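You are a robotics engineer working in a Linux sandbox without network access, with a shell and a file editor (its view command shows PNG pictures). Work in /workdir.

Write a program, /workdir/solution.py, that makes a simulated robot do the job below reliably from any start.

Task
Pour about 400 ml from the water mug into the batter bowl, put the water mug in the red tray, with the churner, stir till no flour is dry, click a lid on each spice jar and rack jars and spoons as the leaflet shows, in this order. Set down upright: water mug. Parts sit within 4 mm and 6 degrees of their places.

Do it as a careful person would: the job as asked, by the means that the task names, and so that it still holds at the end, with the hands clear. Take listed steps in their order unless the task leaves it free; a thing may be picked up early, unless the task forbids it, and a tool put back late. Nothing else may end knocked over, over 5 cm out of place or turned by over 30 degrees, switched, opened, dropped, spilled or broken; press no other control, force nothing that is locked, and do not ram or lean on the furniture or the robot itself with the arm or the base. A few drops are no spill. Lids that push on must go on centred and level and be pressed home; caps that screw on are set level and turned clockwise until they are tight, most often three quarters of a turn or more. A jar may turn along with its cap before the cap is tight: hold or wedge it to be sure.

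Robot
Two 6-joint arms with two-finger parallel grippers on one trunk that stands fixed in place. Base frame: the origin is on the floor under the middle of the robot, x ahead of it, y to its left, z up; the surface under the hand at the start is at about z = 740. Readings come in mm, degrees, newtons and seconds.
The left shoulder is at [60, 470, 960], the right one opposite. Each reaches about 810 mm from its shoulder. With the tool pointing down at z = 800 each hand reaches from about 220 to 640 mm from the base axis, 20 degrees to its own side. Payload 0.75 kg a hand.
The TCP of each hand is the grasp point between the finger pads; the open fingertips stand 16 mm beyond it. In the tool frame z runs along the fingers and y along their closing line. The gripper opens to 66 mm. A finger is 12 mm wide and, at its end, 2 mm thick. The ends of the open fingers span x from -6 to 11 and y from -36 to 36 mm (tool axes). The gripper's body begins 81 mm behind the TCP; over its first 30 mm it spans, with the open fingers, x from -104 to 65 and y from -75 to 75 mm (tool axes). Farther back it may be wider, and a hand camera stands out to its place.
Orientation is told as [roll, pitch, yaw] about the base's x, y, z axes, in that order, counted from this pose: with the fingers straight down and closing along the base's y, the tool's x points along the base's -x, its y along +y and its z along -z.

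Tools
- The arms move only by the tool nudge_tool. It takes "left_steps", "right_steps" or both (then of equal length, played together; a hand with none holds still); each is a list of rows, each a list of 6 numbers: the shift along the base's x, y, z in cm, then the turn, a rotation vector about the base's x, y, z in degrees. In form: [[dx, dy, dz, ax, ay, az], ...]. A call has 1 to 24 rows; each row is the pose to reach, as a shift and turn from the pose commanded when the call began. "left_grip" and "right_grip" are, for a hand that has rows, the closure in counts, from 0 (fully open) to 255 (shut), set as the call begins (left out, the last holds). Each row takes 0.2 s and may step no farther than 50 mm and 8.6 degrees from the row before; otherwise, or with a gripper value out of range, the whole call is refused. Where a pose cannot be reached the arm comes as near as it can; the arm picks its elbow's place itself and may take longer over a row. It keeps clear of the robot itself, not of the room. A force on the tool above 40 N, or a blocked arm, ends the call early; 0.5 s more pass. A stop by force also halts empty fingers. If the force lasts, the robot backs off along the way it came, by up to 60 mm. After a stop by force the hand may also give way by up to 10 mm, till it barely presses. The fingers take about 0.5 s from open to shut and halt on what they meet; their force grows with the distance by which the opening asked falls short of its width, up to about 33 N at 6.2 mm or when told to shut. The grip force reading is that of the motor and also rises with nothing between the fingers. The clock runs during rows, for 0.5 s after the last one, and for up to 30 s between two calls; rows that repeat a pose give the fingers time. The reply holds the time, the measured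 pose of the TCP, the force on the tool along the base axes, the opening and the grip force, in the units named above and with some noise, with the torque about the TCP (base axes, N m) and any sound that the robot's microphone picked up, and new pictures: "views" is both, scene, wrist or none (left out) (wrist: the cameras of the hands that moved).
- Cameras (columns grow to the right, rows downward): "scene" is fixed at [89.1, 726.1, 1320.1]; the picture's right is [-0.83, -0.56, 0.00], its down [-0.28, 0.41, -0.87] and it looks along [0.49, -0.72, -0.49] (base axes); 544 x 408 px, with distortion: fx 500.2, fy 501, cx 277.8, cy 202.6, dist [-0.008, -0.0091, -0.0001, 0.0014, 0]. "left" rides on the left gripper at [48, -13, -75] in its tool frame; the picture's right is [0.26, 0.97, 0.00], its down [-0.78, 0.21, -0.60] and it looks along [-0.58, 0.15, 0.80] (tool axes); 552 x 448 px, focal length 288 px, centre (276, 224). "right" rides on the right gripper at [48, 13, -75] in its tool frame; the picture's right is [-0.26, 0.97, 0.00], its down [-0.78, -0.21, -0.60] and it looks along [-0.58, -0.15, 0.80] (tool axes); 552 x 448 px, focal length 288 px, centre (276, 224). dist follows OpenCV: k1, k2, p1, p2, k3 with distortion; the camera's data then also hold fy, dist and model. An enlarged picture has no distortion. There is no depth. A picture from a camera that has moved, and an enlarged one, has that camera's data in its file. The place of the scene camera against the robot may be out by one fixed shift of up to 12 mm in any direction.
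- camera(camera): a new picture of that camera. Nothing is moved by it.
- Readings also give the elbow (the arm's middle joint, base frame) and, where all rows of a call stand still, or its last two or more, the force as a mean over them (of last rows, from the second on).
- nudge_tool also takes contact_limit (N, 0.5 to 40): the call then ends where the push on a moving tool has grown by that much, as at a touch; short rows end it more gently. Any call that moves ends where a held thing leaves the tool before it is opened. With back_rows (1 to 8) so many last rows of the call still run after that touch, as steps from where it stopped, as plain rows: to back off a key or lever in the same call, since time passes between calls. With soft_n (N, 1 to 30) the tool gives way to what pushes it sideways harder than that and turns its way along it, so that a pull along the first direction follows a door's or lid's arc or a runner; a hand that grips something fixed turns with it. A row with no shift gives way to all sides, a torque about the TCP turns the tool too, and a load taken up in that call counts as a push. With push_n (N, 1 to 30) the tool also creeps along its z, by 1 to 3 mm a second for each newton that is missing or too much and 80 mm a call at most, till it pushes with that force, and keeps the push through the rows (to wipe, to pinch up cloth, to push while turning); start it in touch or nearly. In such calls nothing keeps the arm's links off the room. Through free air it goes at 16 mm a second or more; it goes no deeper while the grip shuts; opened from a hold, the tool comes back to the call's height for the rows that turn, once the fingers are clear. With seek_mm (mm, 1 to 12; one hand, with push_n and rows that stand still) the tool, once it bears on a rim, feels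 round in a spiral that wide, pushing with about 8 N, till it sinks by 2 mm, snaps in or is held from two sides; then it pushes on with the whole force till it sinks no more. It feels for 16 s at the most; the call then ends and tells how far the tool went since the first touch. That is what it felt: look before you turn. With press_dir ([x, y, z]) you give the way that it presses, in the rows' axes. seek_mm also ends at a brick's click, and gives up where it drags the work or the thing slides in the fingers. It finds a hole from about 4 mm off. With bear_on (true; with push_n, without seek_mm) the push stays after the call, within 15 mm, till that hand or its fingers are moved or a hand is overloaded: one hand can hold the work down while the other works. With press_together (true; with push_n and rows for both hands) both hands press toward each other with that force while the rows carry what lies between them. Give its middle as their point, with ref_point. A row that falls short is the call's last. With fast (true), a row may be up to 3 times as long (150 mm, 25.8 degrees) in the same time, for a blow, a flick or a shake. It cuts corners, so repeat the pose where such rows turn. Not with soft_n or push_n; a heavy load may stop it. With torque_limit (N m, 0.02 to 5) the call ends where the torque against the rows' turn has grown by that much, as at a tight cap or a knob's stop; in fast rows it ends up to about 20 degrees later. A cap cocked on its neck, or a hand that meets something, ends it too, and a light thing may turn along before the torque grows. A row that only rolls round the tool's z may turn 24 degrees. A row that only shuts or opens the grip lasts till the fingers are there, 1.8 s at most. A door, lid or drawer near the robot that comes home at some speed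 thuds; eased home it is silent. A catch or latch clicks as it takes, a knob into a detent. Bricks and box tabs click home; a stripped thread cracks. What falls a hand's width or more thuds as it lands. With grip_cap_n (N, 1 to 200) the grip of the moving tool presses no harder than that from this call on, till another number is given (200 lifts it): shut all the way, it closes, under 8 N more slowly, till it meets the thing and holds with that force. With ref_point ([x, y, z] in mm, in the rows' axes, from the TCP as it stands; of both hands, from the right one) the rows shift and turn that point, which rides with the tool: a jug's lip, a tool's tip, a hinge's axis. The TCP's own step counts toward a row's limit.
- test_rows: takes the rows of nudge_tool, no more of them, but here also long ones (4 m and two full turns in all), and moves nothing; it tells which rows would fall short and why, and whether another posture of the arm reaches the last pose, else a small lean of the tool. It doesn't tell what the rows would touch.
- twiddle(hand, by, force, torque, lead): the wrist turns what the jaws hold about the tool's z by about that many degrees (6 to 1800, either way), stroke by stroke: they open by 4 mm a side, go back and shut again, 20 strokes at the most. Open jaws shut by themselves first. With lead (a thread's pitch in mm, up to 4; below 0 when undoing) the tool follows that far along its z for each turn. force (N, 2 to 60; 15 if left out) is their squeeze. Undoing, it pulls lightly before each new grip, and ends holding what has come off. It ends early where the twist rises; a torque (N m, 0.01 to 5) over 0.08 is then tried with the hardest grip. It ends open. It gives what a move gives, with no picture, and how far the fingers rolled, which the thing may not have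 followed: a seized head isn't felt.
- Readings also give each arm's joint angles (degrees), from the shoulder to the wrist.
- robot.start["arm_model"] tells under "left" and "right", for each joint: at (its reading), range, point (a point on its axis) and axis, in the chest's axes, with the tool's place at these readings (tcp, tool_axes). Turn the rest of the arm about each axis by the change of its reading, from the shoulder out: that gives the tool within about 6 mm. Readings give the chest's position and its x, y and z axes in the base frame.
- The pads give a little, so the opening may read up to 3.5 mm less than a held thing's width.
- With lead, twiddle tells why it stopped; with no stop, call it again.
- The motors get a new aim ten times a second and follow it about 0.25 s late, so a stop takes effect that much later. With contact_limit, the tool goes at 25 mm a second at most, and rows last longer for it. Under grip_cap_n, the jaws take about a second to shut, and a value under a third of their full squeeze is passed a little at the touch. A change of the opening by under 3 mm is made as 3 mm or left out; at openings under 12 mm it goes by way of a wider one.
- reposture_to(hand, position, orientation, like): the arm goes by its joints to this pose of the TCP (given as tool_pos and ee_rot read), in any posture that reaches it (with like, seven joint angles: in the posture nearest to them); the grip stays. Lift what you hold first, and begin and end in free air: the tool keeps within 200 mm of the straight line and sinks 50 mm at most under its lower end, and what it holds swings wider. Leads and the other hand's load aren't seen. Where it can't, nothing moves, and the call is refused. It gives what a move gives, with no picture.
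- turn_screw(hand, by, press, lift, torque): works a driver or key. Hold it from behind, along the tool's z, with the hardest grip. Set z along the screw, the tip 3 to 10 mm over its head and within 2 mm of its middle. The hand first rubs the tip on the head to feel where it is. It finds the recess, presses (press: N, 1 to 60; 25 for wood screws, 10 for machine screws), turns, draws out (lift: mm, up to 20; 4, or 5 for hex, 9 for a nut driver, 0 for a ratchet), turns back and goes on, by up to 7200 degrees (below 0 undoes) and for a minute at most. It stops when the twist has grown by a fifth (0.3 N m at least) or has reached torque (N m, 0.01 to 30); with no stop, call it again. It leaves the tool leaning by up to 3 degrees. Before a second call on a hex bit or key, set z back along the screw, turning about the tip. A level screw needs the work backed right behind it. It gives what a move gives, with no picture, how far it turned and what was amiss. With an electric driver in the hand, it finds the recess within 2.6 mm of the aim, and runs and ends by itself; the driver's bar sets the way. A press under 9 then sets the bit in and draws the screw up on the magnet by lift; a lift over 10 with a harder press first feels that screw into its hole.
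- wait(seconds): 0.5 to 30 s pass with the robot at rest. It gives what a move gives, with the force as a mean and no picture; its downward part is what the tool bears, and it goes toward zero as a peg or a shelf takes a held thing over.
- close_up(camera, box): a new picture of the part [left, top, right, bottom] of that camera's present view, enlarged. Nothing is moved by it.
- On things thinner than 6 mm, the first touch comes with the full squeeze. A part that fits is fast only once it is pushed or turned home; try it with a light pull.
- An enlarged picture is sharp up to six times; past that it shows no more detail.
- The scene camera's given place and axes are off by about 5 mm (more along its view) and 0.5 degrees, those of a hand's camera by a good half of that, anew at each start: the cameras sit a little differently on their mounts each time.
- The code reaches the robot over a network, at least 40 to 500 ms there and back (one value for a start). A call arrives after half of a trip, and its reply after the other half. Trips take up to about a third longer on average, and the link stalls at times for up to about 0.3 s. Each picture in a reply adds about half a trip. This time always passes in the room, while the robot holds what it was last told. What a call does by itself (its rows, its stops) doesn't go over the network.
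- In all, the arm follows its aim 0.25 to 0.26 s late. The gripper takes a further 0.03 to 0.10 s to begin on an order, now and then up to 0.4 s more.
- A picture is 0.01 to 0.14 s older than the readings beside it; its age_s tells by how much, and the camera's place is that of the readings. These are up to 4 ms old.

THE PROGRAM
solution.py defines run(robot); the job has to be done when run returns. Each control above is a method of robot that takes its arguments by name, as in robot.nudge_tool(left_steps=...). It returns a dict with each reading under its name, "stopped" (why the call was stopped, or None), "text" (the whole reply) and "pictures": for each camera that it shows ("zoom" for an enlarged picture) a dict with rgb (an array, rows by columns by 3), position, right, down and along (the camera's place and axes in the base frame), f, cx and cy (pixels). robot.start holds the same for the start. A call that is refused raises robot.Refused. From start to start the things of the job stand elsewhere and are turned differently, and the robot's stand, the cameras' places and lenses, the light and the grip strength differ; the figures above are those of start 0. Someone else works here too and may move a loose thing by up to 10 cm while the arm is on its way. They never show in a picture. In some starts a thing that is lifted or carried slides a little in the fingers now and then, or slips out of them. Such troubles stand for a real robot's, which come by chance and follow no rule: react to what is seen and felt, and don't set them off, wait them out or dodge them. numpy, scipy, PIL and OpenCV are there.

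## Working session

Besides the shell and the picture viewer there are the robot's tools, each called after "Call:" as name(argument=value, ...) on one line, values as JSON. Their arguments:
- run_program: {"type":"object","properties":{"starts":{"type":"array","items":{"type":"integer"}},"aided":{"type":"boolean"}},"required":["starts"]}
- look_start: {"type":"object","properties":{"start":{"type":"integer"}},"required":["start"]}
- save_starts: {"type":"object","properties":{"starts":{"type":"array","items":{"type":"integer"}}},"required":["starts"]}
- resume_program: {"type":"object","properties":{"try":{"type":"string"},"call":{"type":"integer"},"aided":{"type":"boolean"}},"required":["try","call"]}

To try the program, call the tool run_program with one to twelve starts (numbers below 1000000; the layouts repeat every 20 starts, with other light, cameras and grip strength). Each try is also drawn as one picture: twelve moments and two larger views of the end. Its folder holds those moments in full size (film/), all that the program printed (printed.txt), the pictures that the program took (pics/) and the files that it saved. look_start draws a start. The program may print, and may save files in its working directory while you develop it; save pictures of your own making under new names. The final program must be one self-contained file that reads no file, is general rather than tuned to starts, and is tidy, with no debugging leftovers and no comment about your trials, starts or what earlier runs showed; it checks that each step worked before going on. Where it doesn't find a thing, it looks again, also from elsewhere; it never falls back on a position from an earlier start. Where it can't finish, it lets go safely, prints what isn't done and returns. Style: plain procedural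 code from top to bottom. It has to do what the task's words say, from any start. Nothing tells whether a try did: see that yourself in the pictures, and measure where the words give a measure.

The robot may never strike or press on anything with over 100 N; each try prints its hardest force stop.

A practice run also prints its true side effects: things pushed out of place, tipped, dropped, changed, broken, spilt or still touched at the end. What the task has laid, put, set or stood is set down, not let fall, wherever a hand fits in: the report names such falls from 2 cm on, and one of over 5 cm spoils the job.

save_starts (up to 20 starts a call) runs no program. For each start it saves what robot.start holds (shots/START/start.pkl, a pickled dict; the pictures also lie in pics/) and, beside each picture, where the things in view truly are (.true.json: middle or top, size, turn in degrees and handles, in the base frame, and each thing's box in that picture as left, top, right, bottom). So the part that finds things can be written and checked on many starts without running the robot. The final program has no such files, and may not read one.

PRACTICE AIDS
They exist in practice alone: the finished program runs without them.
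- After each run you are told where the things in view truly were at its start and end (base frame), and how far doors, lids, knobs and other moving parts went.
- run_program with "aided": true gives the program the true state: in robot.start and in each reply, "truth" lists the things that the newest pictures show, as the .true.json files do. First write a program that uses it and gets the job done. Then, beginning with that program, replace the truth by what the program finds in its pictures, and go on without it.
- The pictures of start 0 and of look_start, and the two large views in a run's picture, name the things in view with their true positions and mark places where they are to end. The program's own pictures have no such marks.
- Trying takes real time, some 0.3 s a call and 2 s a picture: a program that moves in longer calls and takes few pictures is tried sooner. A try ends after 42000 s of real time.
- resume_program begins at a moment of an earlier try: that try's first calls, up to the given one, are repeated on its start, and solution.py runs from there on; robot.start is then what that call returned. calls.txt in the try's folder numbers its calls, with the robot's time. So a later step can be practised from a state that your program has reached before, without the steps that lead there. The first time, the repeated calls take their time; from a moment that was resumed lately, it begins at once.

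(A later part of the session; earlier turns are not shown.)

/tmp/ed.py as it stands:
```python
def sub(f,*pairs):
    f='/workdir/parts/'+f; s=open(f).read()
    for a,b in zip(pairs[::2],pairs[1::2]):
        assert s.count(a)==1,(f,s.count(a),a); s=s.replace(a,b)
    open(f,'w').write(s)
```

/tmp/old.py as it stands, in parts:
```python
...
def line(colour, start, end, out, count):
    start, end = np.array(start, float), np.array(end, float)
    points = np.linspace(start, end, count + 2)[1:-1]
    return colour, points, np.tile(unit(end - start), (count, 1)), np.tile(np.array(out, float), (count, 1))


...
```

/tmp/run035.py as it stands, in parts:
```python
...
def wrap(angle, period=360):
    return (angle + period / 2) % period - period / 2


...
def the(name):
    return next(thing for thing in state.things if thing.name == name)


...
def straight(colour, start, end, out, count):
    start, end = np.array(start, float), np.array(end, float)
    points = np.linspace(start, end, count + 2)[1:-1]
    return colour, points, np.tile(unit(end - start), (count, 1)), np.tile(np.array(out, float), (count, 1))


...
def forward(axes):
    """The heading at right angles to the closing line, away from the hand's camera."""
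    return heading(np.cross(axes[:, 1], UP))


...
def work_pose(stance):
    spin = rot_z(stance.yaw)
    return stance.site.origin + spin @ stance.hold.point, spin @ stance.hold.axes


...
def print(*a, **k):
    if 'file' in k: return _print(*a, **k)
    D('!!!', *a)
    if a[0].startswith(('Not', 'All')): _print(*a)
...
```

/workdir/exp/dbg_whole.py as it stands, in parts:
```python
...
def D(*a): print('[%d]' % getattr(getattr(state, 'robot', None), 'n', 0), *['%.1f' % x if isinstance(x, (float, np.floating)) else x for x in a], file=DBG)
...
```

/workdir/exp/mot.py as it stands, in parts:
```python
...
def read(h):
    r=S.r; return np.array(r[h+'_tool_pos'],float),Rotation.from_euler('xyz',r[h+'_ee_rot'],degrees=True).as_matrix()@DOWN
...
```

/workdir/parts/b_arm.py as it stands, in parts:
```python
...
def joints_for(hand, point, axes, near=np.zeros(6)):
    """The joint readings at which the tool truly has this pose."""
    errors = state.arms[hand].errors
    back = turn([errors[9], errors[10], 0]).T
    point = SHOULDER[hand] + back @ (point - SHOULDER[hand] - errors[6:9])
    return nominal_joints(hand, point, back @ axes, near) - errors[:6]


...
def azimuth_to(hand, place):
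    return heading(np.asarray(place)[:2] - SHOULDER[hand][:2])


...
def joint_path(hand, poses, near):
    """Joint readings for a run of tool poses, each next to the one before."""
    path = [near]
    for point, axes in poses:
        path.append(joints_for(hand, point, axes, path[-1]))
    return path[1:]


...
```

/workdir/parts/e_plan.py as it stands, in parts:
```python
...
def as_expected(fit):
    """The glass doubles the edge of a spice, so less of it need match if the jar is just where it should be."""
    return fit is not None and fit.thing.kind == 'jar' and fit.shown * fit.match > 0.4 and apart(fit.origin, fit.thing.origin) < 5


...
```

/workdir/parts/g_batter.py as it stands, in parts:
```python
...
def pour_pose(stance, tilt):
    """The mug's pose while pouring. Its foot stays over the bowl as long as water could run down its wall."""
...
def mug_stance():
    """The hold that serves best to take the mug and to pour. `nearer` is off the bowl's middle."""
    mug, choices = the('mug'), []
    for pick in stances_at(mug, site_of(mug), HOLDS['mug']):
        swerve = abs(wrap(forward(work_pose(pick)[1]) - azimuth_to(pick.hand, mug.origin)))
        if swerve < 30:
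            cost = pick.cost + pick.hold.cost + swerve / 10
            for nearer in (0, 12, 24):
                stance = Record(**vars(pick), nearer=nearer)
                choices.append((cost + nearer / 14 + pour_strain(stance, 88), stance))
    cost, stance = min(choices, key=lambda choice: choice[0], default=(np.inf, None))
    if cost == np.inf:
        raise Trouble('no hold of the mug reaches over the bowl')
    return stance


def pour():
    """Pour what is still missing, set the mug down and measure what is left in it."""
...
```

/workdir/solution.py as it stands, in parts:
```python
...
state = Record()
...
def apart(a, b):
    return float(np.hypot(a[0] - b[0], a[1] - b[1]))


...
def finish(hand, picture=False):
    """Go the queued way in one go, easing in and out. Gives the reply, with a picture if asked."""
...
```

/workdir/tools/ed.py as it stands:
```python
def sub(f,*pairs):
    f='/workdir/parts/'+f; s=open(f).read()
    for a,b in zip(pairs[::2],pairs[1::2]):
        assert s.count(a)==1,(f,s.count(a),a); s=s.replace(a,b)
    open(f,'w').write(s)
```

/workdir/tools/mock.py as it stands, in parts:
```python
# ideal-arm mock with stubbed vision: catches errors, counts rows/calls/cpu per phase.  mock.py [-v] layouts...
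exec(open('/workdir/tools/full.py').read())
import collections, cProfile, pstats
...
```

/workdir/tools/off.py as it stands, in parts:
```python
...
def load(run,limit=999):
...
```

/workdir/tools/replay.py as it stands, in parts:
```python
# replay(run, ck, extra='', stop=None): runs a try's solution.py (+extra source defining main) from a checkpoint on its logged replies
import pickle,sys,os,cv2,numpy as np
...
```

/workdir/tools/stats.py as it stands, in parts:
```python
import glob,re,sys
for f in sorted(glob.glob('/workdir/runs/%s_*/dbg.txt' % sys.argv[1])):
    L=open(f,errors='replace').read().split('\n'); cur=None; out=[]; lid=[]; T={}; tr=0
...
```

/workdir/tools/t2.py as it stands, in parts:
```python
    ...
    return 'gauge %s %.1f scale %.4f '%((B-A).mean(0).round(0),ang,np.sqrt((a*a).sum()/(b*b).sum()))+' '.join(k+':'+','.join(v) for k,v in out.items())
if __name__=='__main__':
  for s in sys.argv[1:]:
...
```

View /workdir/view/a.png

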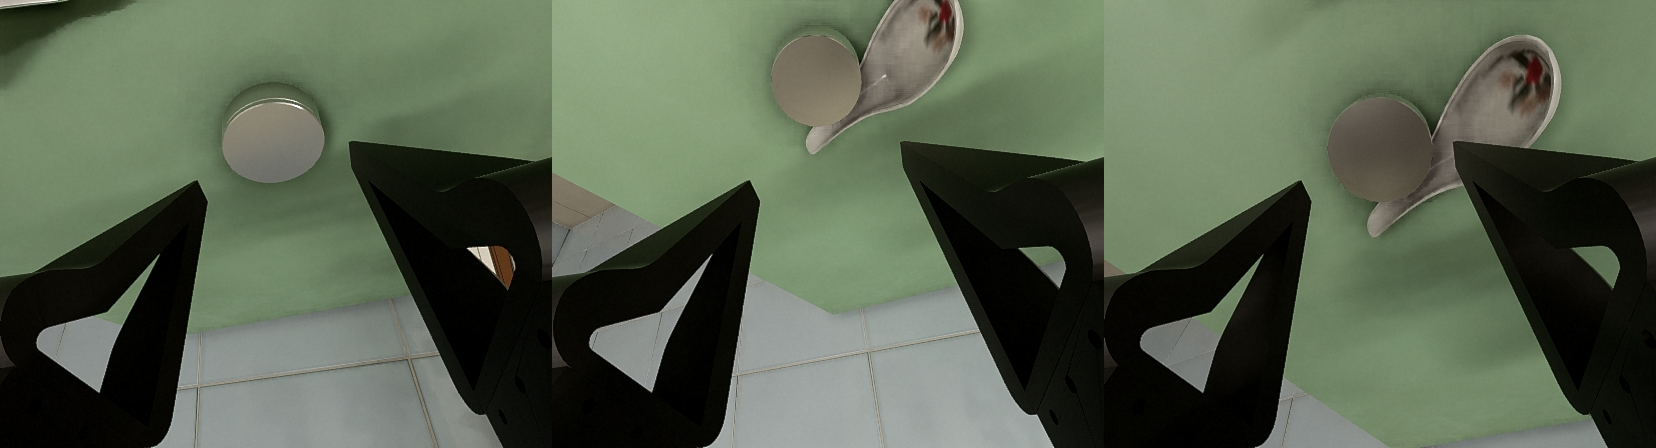

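```bash
cd /workdir; grep -n "^def joints_for" -A10 parts/b_arm.py | cut -d- -f2-; grep -n "^def work_pose" -A8 parts/*.py | cut -d- -f3-; grep -n "^ROUND" parts/*.py
for f in $(grep -l "GRIP mug l tilt42" runs/0{27,30,34,35}_*/dbg.txt); do echo $f $(grep -m1 "GRIP mug" $f | cut -c1-50) $(grep -c "GRIP mug l tilt42" $f) $(grep WATER $f | awk '{print $3}'); done
for f in runs/0{27,30,34,35}_*/dbg.txt; do if grep -m1 "GRIP mug" $f | grep -q "tilt50"; then echo T50 $f $(grep WATER $f | awk '{print $3}') $(sed -n '/TIP/,/tipped/p' $f | grep -c "out of reach"); fi; done
python - <<'E'
exec(open('/workdir/tools/ed.py').read())
sub('g_batter.py',
'''    """The hold that serves best to take the mug and to pour. `nearer` is off the bowl's middle."""''',
'''    """The hold that serves best to take the mug and to pour. `nearer` is off the bowl's middle.

    The wrist should be bent the same way for both, since it may flip as it passes through straight.
    """''',
'''            cost = pick.cost + pick.hold.cost + swerve / 10
''',
'''            wrist = joints_for(pick.hand, *work_pose(pick))[4]
            cost = pick.cost + pick.hold.cost + swerve / 10 + max(0, 10 - wrist)
''')
E
cat > /tmp/ms2.py <<'E'
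exec(open('/workdir/tools/full.py').read())
import pickle,glob,sys
for d in sorted(glob.glob('/workdir/runs/03[45]_*'))[int(sys.argv[1])::2]:
    T=open(d+'/dbg.txt').read().split('\n'); line=[l for l in T if '===== pour' in l][0]; ck=int(line[1:line.index(']')])
    class U(pickle.Unpickler):
        def find_class(s,m,n): return globals()[n] if m in('solution','sol','__main__') else super().find_class(m,n)
    n,st=U(open(d+'/ck_%d.pkl'%ck,'rb')).load(); vars(state).update(st)
    s=mug_stance(); p,a=work_pose(s); h=s.hand
    path=np.array(joint_path(h,[(o+x@s.hold.point,x@s.hold.axes) for o,x in (pour_pose(s,t) for t in np.linspace(0,79,14))],np.zeros(6)))
    print(d[-3:],[l for l in T if 'GRIP mug' in l][0].split()[4:6],[l for l in T if 'TIP' in l][0].split()[6],'-> tilt',int(np.degrees(np.arccos(-a[2,2]))+.5),'sw',int(wrap(forward(a)-azimuth_to(h,the('mug').origin))),'nearer',s.nearer,'q5',int(joints_for(h,p,a)[4]),'pour q2max %d q3min %d q4max %d q5min %d'%(path[:,1].max(),path[:,2].min(),abs(path[:,3]).max(),path[:,4].min()))
E
(python /tmp/ms2.py 0 & python /tmp/ms2.py 1; wait) 2>&1 | sort | cut -c1-160
```

```text
57:def joints_for(hand, point, axes, near=np.zeros(6)):
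    """The joint readings at which the tool truly has this pose."""
    errors = state.arms[hand].errors
    back = turn([errors[9], errors[10], 0]).T
    point = SHOULDER[hand] + back @ (point - SHOULDER[hand] - errors[6:9])
    return nominal_joints(hand, point, back @ axes, near) - errors[:6]


def within_limits(q):
    return bool(np.all(q > JOINT_MIN) and np.all(q < JOINT_MAX))

parts/f_hands.py:80:def work_pose(stance):
    spin = rot_z(stance.yaw)
    return stance.site.origin + spin @ stance.hold.point, spin @ stance.hold.axes


def room_for(stance, thing):
    """The clearance on the way in and out of a stance; none if the arm cannot go that way."""
    point, axes = work_pose(stance)
    there = posed(thing, stance.site.origin, rot_z(stance.yaw))
parts/f_hands.py:10:ROUND = ('lid', 'jar', 'capped')
runs/027_start82/dbg.txt [62] GRIP mug l tilt42 sw4 c3.7 r472 1 448.9 55.1
runs/035_start240/dbg.txt [29] GRIP mug l tilt36 sw-3 c0.2 r531 1 450.1 63.7
runs/035_start256/dbg.txt [29] GRIP mug l tilt36 sw2 c0.8 r448 1 443.2 51.9
T50 runs/027_start86/dbg.txt 445.5 21.1 0
T50 runs/034_start226/dbg.txt 450.1 29.6 0
T50 runs/035_start242/dbg.txt 448.9 4
221 ['tilt31', 'sw-5'] 12 -> tilt 31 sw 3 nearer 12 q5 15 pour q2max 58 q3min 41 q4max 81 q5min 60
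223 ['tilt26', 'sw2'] 0 -> tilt 26 sw 2 nearer 0 q5 25 pour q2max 59 q3min 39 q4max 83 q5min 69
224 ['tilt26', 'sw1'] 0 -> tilt 26 sw -1 nearer 0 q5 25 pour q2max 54 q3min 50 q4max 81 q5min 65
226 ['tilt50', 'sw10'] 0 -> tilt 36 sw 20 nearer 24 q5 14 pour q2max 58 q3min 43 q4max 86 q5min 55
227 ['tilt31', 'sw-2'] 0 -> tilt 31 sw -5 nearer 0 q5 15 pour q2max 59 q3min 40 q4max 84 q5min 62
229 ['tilt26', 'sw2'] 0 -> tilt 26 sw 1 nearer 0 q5 28 pour q2max 59 q3min 39 q4max 78 q5min 69
230 ['tilt26', 'sw-1'] 12 -> tilt 26 sw 1 nearer 12 q5 29 pour q2max 56 q3min 46 q4max 80 q5min 65
232 ['tilt20', 'sw-4'] 0 -> tilt 20 sw -5 nearer 0 q5 32 pour q2max 58 q3min 42 q4max 83 q5min 75
233 ['tilt26', 'sw2'] 0 -> tilt 26 sw 2 nearer 0 q5 23 pour q2max 57 q3min 45 q4max 81 q5min 65
235 ['tilt20', 'sw4'] 0 -> tilt 20 sw 4 nearer 0 q5 33 pour q2max 57 q3min 44 q4max 84 q5min 71
237 ['tilt31', 'sw2'] 0 -> tilt 31 sw 0 nearer 0 q5 16 pour q2max 57 q3min 45 q4max 85 q5min 62
238 ['tilt31', 'sw-3'] 0 -> tilt 31 sw -3 nearer 0 q5 16 pour q2max 59 q3min 40 q4max 83 q5min 65
240 ['tilt36', 'sw-3'] 24 -> tilt 36 sw -2 nearer 24 q5 21 pour q2max 59 q3min 40 q4max 85 q5min 58
242 ['tilt50', 'sw11'] 0 -> tilt 42 sw 10 nearer 24 q5 16 pour q2max 58 q3min 45 q4max 92 q5min 49
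244 ['tilt26', 'sw2'] 0 -> tilt 20 sw -1 nearer 12 q5 35 pour q2max 56 q3min 45 q4max 82 q5min 74
245 ['tilt36', 'sw0'] 24 -> tilt 36 sw 1 nearer 24 q5 15 pour q2max 57 q3min 46 q4max 88 q5min 54
247 ['tilt31', 'sw-2'] 0 -> tilt 31 sw -4 nearer 0 q5 16 pour q2max 59 q3min 40 q4max 84 q5min 62
248 ['tilt26', 'sw-3'] 0 -> tilt 26 sw -1 nearer 0 q5 22 pour q2max 57 q3min 42 q4max 82 q5min 64
251 ['tilt20', 'sw2'] 0 -> tilt 20 sw 4 nearer 0 q5 33 pour q2max 59 q3min 39 q4max 82 q5min 75
252 ['tilt20', 'sw-5'] 0 -> tilt 20 sw -6 nearer 0 q5 32 pour q2max 57 q3min 43 q4max 83 q5min 74
254 ['tilt36', 'sw-1'] 24 -> tilt 36 sw -2 nearer 24 q5 17 pour q2max 63 q3min 31 q4max 85 q5min 63
256 ['tilt36', 'sw2'] 24 -> tilt 36 sw -1 nearer 24 q5 10 pour q2max 58 q3min 45 q4max 93 q5min 56
257 ['tilt31', 'sw-4'] 0 -> tilt 31 sw 0 nearer 0 q5 16 pour q2max 57 q3min 46 q4max 85 q5min 62
259 ['tilt26', 'sw-3'] 12 -> tilt 26 sw -3 nearer 12 q5 32 pour q2max 56 q3min 45 q4max 79 q5min 65
```

```bash
cd /workdir; python - <<'E'
exec(open('/workdir/tools/ed.py').read())
sub('e_plan.py',
'''    """The glass doubles the edge of a spice, so less of it need match if the jar is just where it should be."""
    return fit is not None and fit.thing.kind == 'jar' and fit.shown * fit.match > 0.4 and apart(fit.origin, fit.thing.origin) < 5
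''',
'''    """The glass doubles the edge of a spice and a lid may lie askew, so less need match if they are just where they should be."""
    if fit is None or fit.thing.kind not in ('jar', 'lid'):
        return False
    return fit.shown * fit.match > 0.4 and apart(fit.origin, fit.thing.origin) < 5
''')
E
cat parts/[a-z]_*.py > final_solution.py; python -c "import final_solution"; (timeout 60 python tools/mock.py 2 2>&1 | tail -1 | cut -c1-60,200-400) &
(timeout 60 python tools/mock.py 6 2>&1 | tail -1 | rev | cut -c1-60 | rev); wait
cat > exp/lift.py <<'E'
# ends when the full mug hangs at the start of the pour
open('/workdir/dev_switch').read()
OVER = []
def must_end(): return 'over' if OVER or time.time() - T0 > 6 * 60 else None
def mark(n): pass
PAST_STIR = []
_follow = follow
def follow(hand, path, *a, **k):
    if state.pours:
        finish(hand); D('AT START', state.arms[hand].q, 'wanted', path[0], 'gap', state.arms[hand].gap, 'adrift', state.arms[hand].adrift)
        OVER.append(1); raise RuntimeError('over')
    return _follow(hand, path, *a, **k)
E
cat parts/[a-z]_*.py exp/dbg_whole.py exp/lift.py > solution.py; python -c "import solution"
```

```text
2 muggl muggl lid3r lid5r lid6r PUSHrk corrl cumnr X X chiir
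bash: rev: command not found
bash: rev: command not found
```

Call:
run_program(starts=[242,226,262,266], aided=true)

```text
start 242: the program ran to its end; ended at 139 s after 44 calls; force stops 0; side effects: water mug is still touched; picture: runs/036_start242/film.png
truly, at the start (base frame, mm): water mug middle [475.0, 293.0, 805.0], turned -175.0 degrees; batter bowl middle [630.0, 55.0, 780.0], turned -90.0 degrees; mug tray top [641.0, 250.0, 745.0], turned -66.0 degrees; churner middle [455.0, 106.0, 756.0], turned -2.0 degrees; teak spice rack middle [703.0, -225.0, 754.0], turned -88.0 degrees; turmeric jar middle [391.0, -20.0, 769.0], turned -102.0 degrees; chilli jar middle [367.0, 143.0, 769.0], turned -148.0 degrees; mustard jar middle [311.0, -187.0, 769.0], turned 9.0 degrees; salt jar middle [564.0, -271.0, 769.0], turned 11.0 degrees; cumin jar middle [738.0, -559.0, 769.0], turned 167.0 degrees; coriander jar middle [519.0, 190.0, 769.0], turned -74.0 degrees; tasting spoon middle [385.0, -357.0, 758.0], turned -171.0 degrees; tasting spoon middle [599.0, -542.0, 758.0], turned -91.0 degrees; steel jar lid middle [544.0, -81.0, 747.0], turned 103.0 degrees; steel jar lid middle [567.0, -168.0, 747.0], turned 97.0 degrees; steel jar lid middle [551.0, -387.0, 747.0], turned -78.0 degrees
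truly, at the end (base frame, mm): water mug middle [536.0, 9.0, 941.0], turned 159.0 degrees; batter bowl middle [630.0, 55.0, 780.0], turned -90.0 degrees; mug tray top [641.0, 250.0, 745.0], turned -66.0 degrees; churner middle [455.0, 106.0, 756.0], turned -2.0 degrees; teak spice rack middle [703.0, -225.0, 754.0], turned -88.0 degrees; turmeric jar middle [391.0, -20.0, 769.0], turned -102.0 degrees; chilli jar middle [367.0, 143.0, 769.0], turned -148.0 degrees; mustard jar middle [311.0, -187.0, 769.0], turned 9.0 degrees; salt jar middle [564.0, -271.0, 769.0], turned 11.0 degrees; cumin jar middle [738.0, -559.0, 769.0], turned 167.0 degrees; coriander jar middle [519.0, 190.0, 769.0], turned -74.0 degrees; tasting spoon middle [385.0, -357.0, 758.0], turned -171.0 degrees; tasting spoon middle [599.0, -542.0, 758.0], turned -91.0 degrees; steel jar lid middle [544.0, -81.0, 747.0], turned 103.0 degrees; steel jar lid middle [567.0, -168.0, 747.0], turned 97.0 degrees; steel jar lid middle [551.0, -387.0, 747.0], turned -78.0 degrees
CUT SHORT over

start 226: the program ran to its end; ended at 145 s after 46 calls; force stops 0; side effects: water mug is still touched; picture: runs/036_start226/film.png
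truly, at the start (base frame, mm): water mug middle [466.0, 435.0, 805.0], turned 74.0 degrees; batter bowl middle [673.0, 148.0, 780.0], turned -83.0 degrees; mug tray top [680.0, 334.0, 745.0], turned -84.0 degrees; churner middle [441.0, 163.0, 756.0], turned 3.0 degrees; teak spice rack middle [669.0, -143.0, 754.0], turned -90.0 degrees; turmeric jar middle [297.0, -296.0, 769.0], turned -66.0 degrees; chilli jar middle [346.0, 114.0, 769.0], turned -40.0 degrees; mustard jar middle [550.0, -386.0, 769.0], turned 149.0 degrees; salt jar middle [524.0, -157.0, 769.0], turned -151.0 degrees; cumin jar middle [314.0, -117.0, 769.0], turned -115.0 degrees; coriander jar middle [521.0, 67.0, 769.0], turned 93.0 degrees; tasting spoon middle [742.0, -396.0, 758.0], turned -70.0 degrees; tasting spoon middle [640.0, -406.0, 758.0], turned -96.0 degrees; steel jar lid middle [537.0, -299.0, 747.0], turned -26.0 degrees; steel jar lid middle [362.0, -32.0, 747.0], turned 98.0 degrees; steel jar lid middle [461.0, -44.0, 747.0], turned 43.0 degrees
truly, at the end (base frame, mm): water mug middle [707.0, 259.0, 938.0], turned 36.0 degrees; batter bowl middle [673.0, 148.0, 780.0], turned -83.0 degrees; mug tray top [680.0, 334.0, 745.0], turned -84.0 degrees; churner middle [441.0, 163.0, 756.0], turned 3.0 degrees; teak spice rack middle [669.0, -143.0, 754.0], turned -90.0 degrees; chilli jar middle [346.0, 114.0, 769.0], turned -40.0 degrees; mustard jar middle [550.0, -386.0, 769.0], turned 149.0 degrees; salt jar middle [524.0, -157.0, 769.0], turned -151.0 degrees; cumin jar middle [314.0, -117.0, 769.0], turned -115.0 degrees; coriander jar middle [521.0, 67.0, 769.0], turned 93.0 degrees; tasting spoon middle [742.0, -396.0, 758.0], turned -70.0 degrees; tasting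 spoon middle [640.0, -406.0, 758.0], turned -96.0 degrees; steel jar lid middle [537.0, -299.0, 747.0], turned -26.0 degrees; steel jar lid middle [362.0, -32.0, 747.0], turned 98.0 degrees; steel jar lid middle [461.0, -44.0, 747.0], turned 43.0 degrees; steel jar lid middle [377.0, -376.0, 747.0], turned -44.0 degrees
CUT SHORT over

start 262: the program ran to its end; ended at 133 s after 45 calls; force stops 0; side effects: water mug is still touched; picture: runs/036_start262/film.png
truly, at the start (base frame, mm): water mug middle [475.0, 293.0, 805.0], turned -175.0 degrees; batter bowl middle [630.0, 55.0, 780.0], turned -90.0 degrees; mug tray top [641.0, 250.0, 745.0], turned -66.0 degrees; churner middle [455.0, 106.0, 756.0], turned -2.0 degrees; teak spice rack middle [703.0, -225.0, 754.0], turned -88.0 degrees; turmeric jar middle [391.0, -20.0, 769.0], turned -102.0 degrees; chilli jar middle [367.0, 143.0, 769.0], turned -148.0 degrees; mustard jar middle [311.0, -187.0, 769.0], turned 9.0 degrees; salt jar middle [564.0, -271.0, 769.0], turned 11.0 degrees; cumin jar middle [738.0, -559.0, 769.0], turned 167.0 degrees; coriander jar middle [519.0, 190.0, 769.0], turned -74.0 degrees; tasting spoon middle [385.0, -357.0, 758.0], turned -171.0 degrees; tasting spoon middle [599.0, -542.0, 758.0], turned -91.0 degrees; steel jar lid middle [544.0, -81.0, 747.0], turned 103.0 degrees; steel jar lid middle [567.0, -168.0, 747.0], turned 97.0 degrees; steel jar lid middle [551.0, -387.0, 747.0], turned -78.0 degrees
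truly, at the end (base frame, mm): water mug middle [546.0, -3.0, 937.0], turned 152.0 degrees; batter bowl middle [630.0, 55.0, 780.0], turned -90.0 degrees; churner middle [455.0, 106.0, 756.0], turned -2.0 degrees; teak spice rack middle [703.0, -225.0, 754.0], turned -88.0 degrees; turmeric jar middle [391.0, -20.0, 769.0], turned -102.0 degrees; chilli jar middle [367.0, 143.0, 769.0], turned -148.0 degrees; mustard jar middle [311.0, -187.0, 769.0], turned 9.0 degrees; salt jar middle [564.0, -271.0, 769.0], turned 11.0 degrees; cumin jar middle [738.0, -559.0, 769.0], turned 167.0 degrees; coriander jar middle [519.0, 190.0, 769.0], turned -74.0 degrees; tasting spoon middle [385.0, -357.0, 758.0], turned -171.0 degrees; tasting spoon middle [599.0, -542.0, 758.0], turned -91.0 degrees; steel jar lid middle [544.0, -81.0, 747.0], turned 103.0 degrees; steel jar lid middle [567.0, -168.0, 747.0], turned 97.0 degrees; steel jar lid middle [551.0, -387.0, 747.0], turned -78.0 degrees; steel jar lid middle [269.0, -400.0, 747.0], turned -148.0 degrees
CUT SHORT over

start 266: the program ran to its end; ended at 124 s after 41 calls; force stops 0; side effects: water mug is still touched; picture: runs/036_start266/film.png
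truly, at the start (base frame, mm): water mug middle [466.0, 435.0, 805.0], turned 74.0 degrees; batter bowl middle [673.0, 148.0, 780.0], turned -83.0 degrees; mug tray top [680.0, 334.0, 745.0], turned -84.0 degrees; churner middle [441.0, 163.0, 756.0], turned 3.0 degrees; teak spice rack middle [669.0, -143.0, 754.0], turned -90.0 degrees; turmeric jar middle [297.0, -296.0, 769.0], turned -66.0 degrees; chilli jar middle [346.0, 114.0, 769.0], turned -40.0 degrees; mustard jar middle [550.0, -386.0, 769.0], turned 149.0 degrees; salt jar middle [524.0, -157.0, 769.0], turned -151.0 degrees; cumin jar middle [314.0, -117.0, 769.0], turned -115.0 degrees; coriander jar middle [521.0, 67.0, 769.0], turned 93.0 degrees; tasting spoon middle [742.0, -396.0, 758.0], turned -70.0 degrees; tasting spoon middle [640.0, -406.0, 758.0], turned -96.0 degrees; steel jar lid middle [537.0, -299.0, 747.0], turned -26.0 degrees; steel jar lid middle [362.0, -32.0, 747.0], turned 98.0 degrees; steel jar lid middle [461.0, -44.0, 747.0], turned 43.0 degrees
truly, at the end (base frame, mm): water mug middle [694.0, 323.0, 916.0], turned 60.0 degrees; batter bowl middle [673.0, 148.0, 780.0], turned -83.0 degrees; mug tray top [680.0, 334.0, 745.0], turned -84.0 degrees; churner middle [441.0, 163.0, 756.0], turned 3.0 degrees; teak spice rack middle [669.0, -143.0, 754.0], turned -90.0 degrees; chilli jar middle [346.0, 114.0, 769.0], turned -40.0 degrees; mustard jar middle [550.0, -386.0, 769.0], turned 149.0 degrees; salt jar middle [524.0, -157.0, 769.0], turned -151.0 degrees; cumin jar middle [314.0, -117.0, 769.0], turned -115.0 degrees; coriander jar middle [521.0, 67.0, 769.0], turned 93.0 degrees; tasting spoon middle [742.0, -396.0, 758.0], turned -70.0 degrees; tasting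 spoon middle [640.0, -406.0, 758.0], turned -96.0 degrees; steel jar lid middle [537.0, -299.0, 747.0], turned -26.0 degrees; steel jar lid middle [362.0, -32.0, 747.0], turned 98.0 degrees; steel jar lid middle [461.0, -44.0, 747.0], turned 43.0 degrees; steel jar lid middle [377.0, -376.0, 747.0], turned -44.0 degrees
CUT SHORT over
```

```bash
cd /workdir; cp final_solution.py solution.py; for d in runs/036_*; do echo "== $d"; grep 'GRIP mug\|  gap\|TIP\|TEXT\|AT START\|!!!\|END' $d/dbg.txt | cut -c1-190; done
```

```text
== runs/036_start226
[29] GRIP mug l tilt36 sw20 c2.3 r402
[36]   gap 6.5 off [-1.3  1.7  0.4] [-0.5 -1.5  3.5]
[39] TIP 447.8 47.8 81.8 nearer 24 side 1 sim 123.7
[46] AT START [ 14.7  43.7  42.4   6.8  57.4 -10.8] wanted [ 14.7  43.2  42.4   6.6  57.7 -10.4] gap 5.4 adrift False
[46] END sim 144.5 cpu 39.0
== runs/036_start242
[29] GRIP mug l tilt42 sw9 c3.1 r472
[35]   gap 6.8 off [-0.8 -4.7 -0.5] [-0.7  1.3  3.1]
[38] TIP 447.8 47.8 81.8 nearer 24 side -1 sim 120.3
[44] AT START [46.7 44.  43.8 -4.9 51.5  9.8] wanted [46.9 44.1 43.7 -5.2 51.4  9.9] gap 6.4 adrift False
[44] END sim 138.8 cpu 39.2
== runs/036_start262
[29] GRIP mug l tilt42 sw4 c4.0 r471
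[36]   gap 7.0 off [ 4.5 -2.  -0. ] [ 1.3  0.4 -0.3]
[39] TIP 455.9 55.9 80.7 nearer 24 side -1 sim 115.8
[45] AT START [46.9 44.5 42.5 -4.6 51.6 10.4] wanted [47.  44.4 42.6 -4.8 51.7 10.3] gap 5.1 adrift False
[45] END sim 133.4 cpu 39.1
== runs/036_start266
[29] GRIP mug l tilt31 sw11 c0.2 r402
[35]   gap 4.8 off [1.  1.4 1. ] [3.1 0.3 1.2]
[38] TIP 448.9 48.9 81.7 nearer 24 side 1 sim 113.0
[41] END sim 123.7 cpu 39.1
```

```bash
cd /workdir; cat parts/[a-z]_*.py | cmp - solution.py && echo "solution.py = tidy build"; python -c "import solution; print('imports ok')"; grep -n "open(\|pickle\|dev_switch\|truth\|import " solution.py; tail -5 runs/036_start266/dbg.txt | cut -c1-120; diff <(cat old13/[a-z]_*.py) solution.py; timeout 40 python tools/mock.py 6 2>&1 | grep -o '!!.*' | cut -c1-80
```

```text
solution.py = tidy build
imports ok
5:from itertools import islice, product
6:from types import SimpleNamespace as Record
8:import cv2
9:import numpy as np
10:from scipy.spatial.transform import Rotation
    if must_end(): raise RuntimeError(must_end())
                   ^^^^^^^^^^^^^^^^^^^^^^^^^^^^^^
RuntimeError: over

[41] END sim 123.7 cpu 39.1
1329,1330c1329,1332
<     """The glass doubles the edge of a spice, so less of it need match if the jar is just where it should be."""
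<     return fit is not None and fit.thing.kind == 'jar' and fit.shown * fit.match > 0.4 and apart(fit.origin, fit.thing.origin) < 5
---
>     """The glass doubles the edge of a spice and a lid may lie askew, so less need match if they are just where they should be."""
>     if fit is None or fit.thing.kind not in ('jar', 'lid'):
>         return False
>     return fit.shown * fit.match > 0.4 and apart(fit.origin, fit.thing.origin) < 5
1939c1941,1944
<     """The hold that serves best to take the mug and to pour. `nearer` is off the bowl's middle."""
---
>     """The hold that serves best to take the mug and to pour. `nearer` is off the bowl's middle.
> 
>     The wrist should be bent the same way for both, since it may flip as it passes through straight.
>     """
1944c1949,1950
<             cost = pick.cost + pick.hold.cost + swerve / 10
---
>             wrist = joints_for(pick.hand, *work_pose(pick))[4]
>             cost = pick.cost + pick.hold.cost + swerve / 10 + max(0, 10 - wrist)
!!All done. n15  [243. 129. 643.   3.]
```

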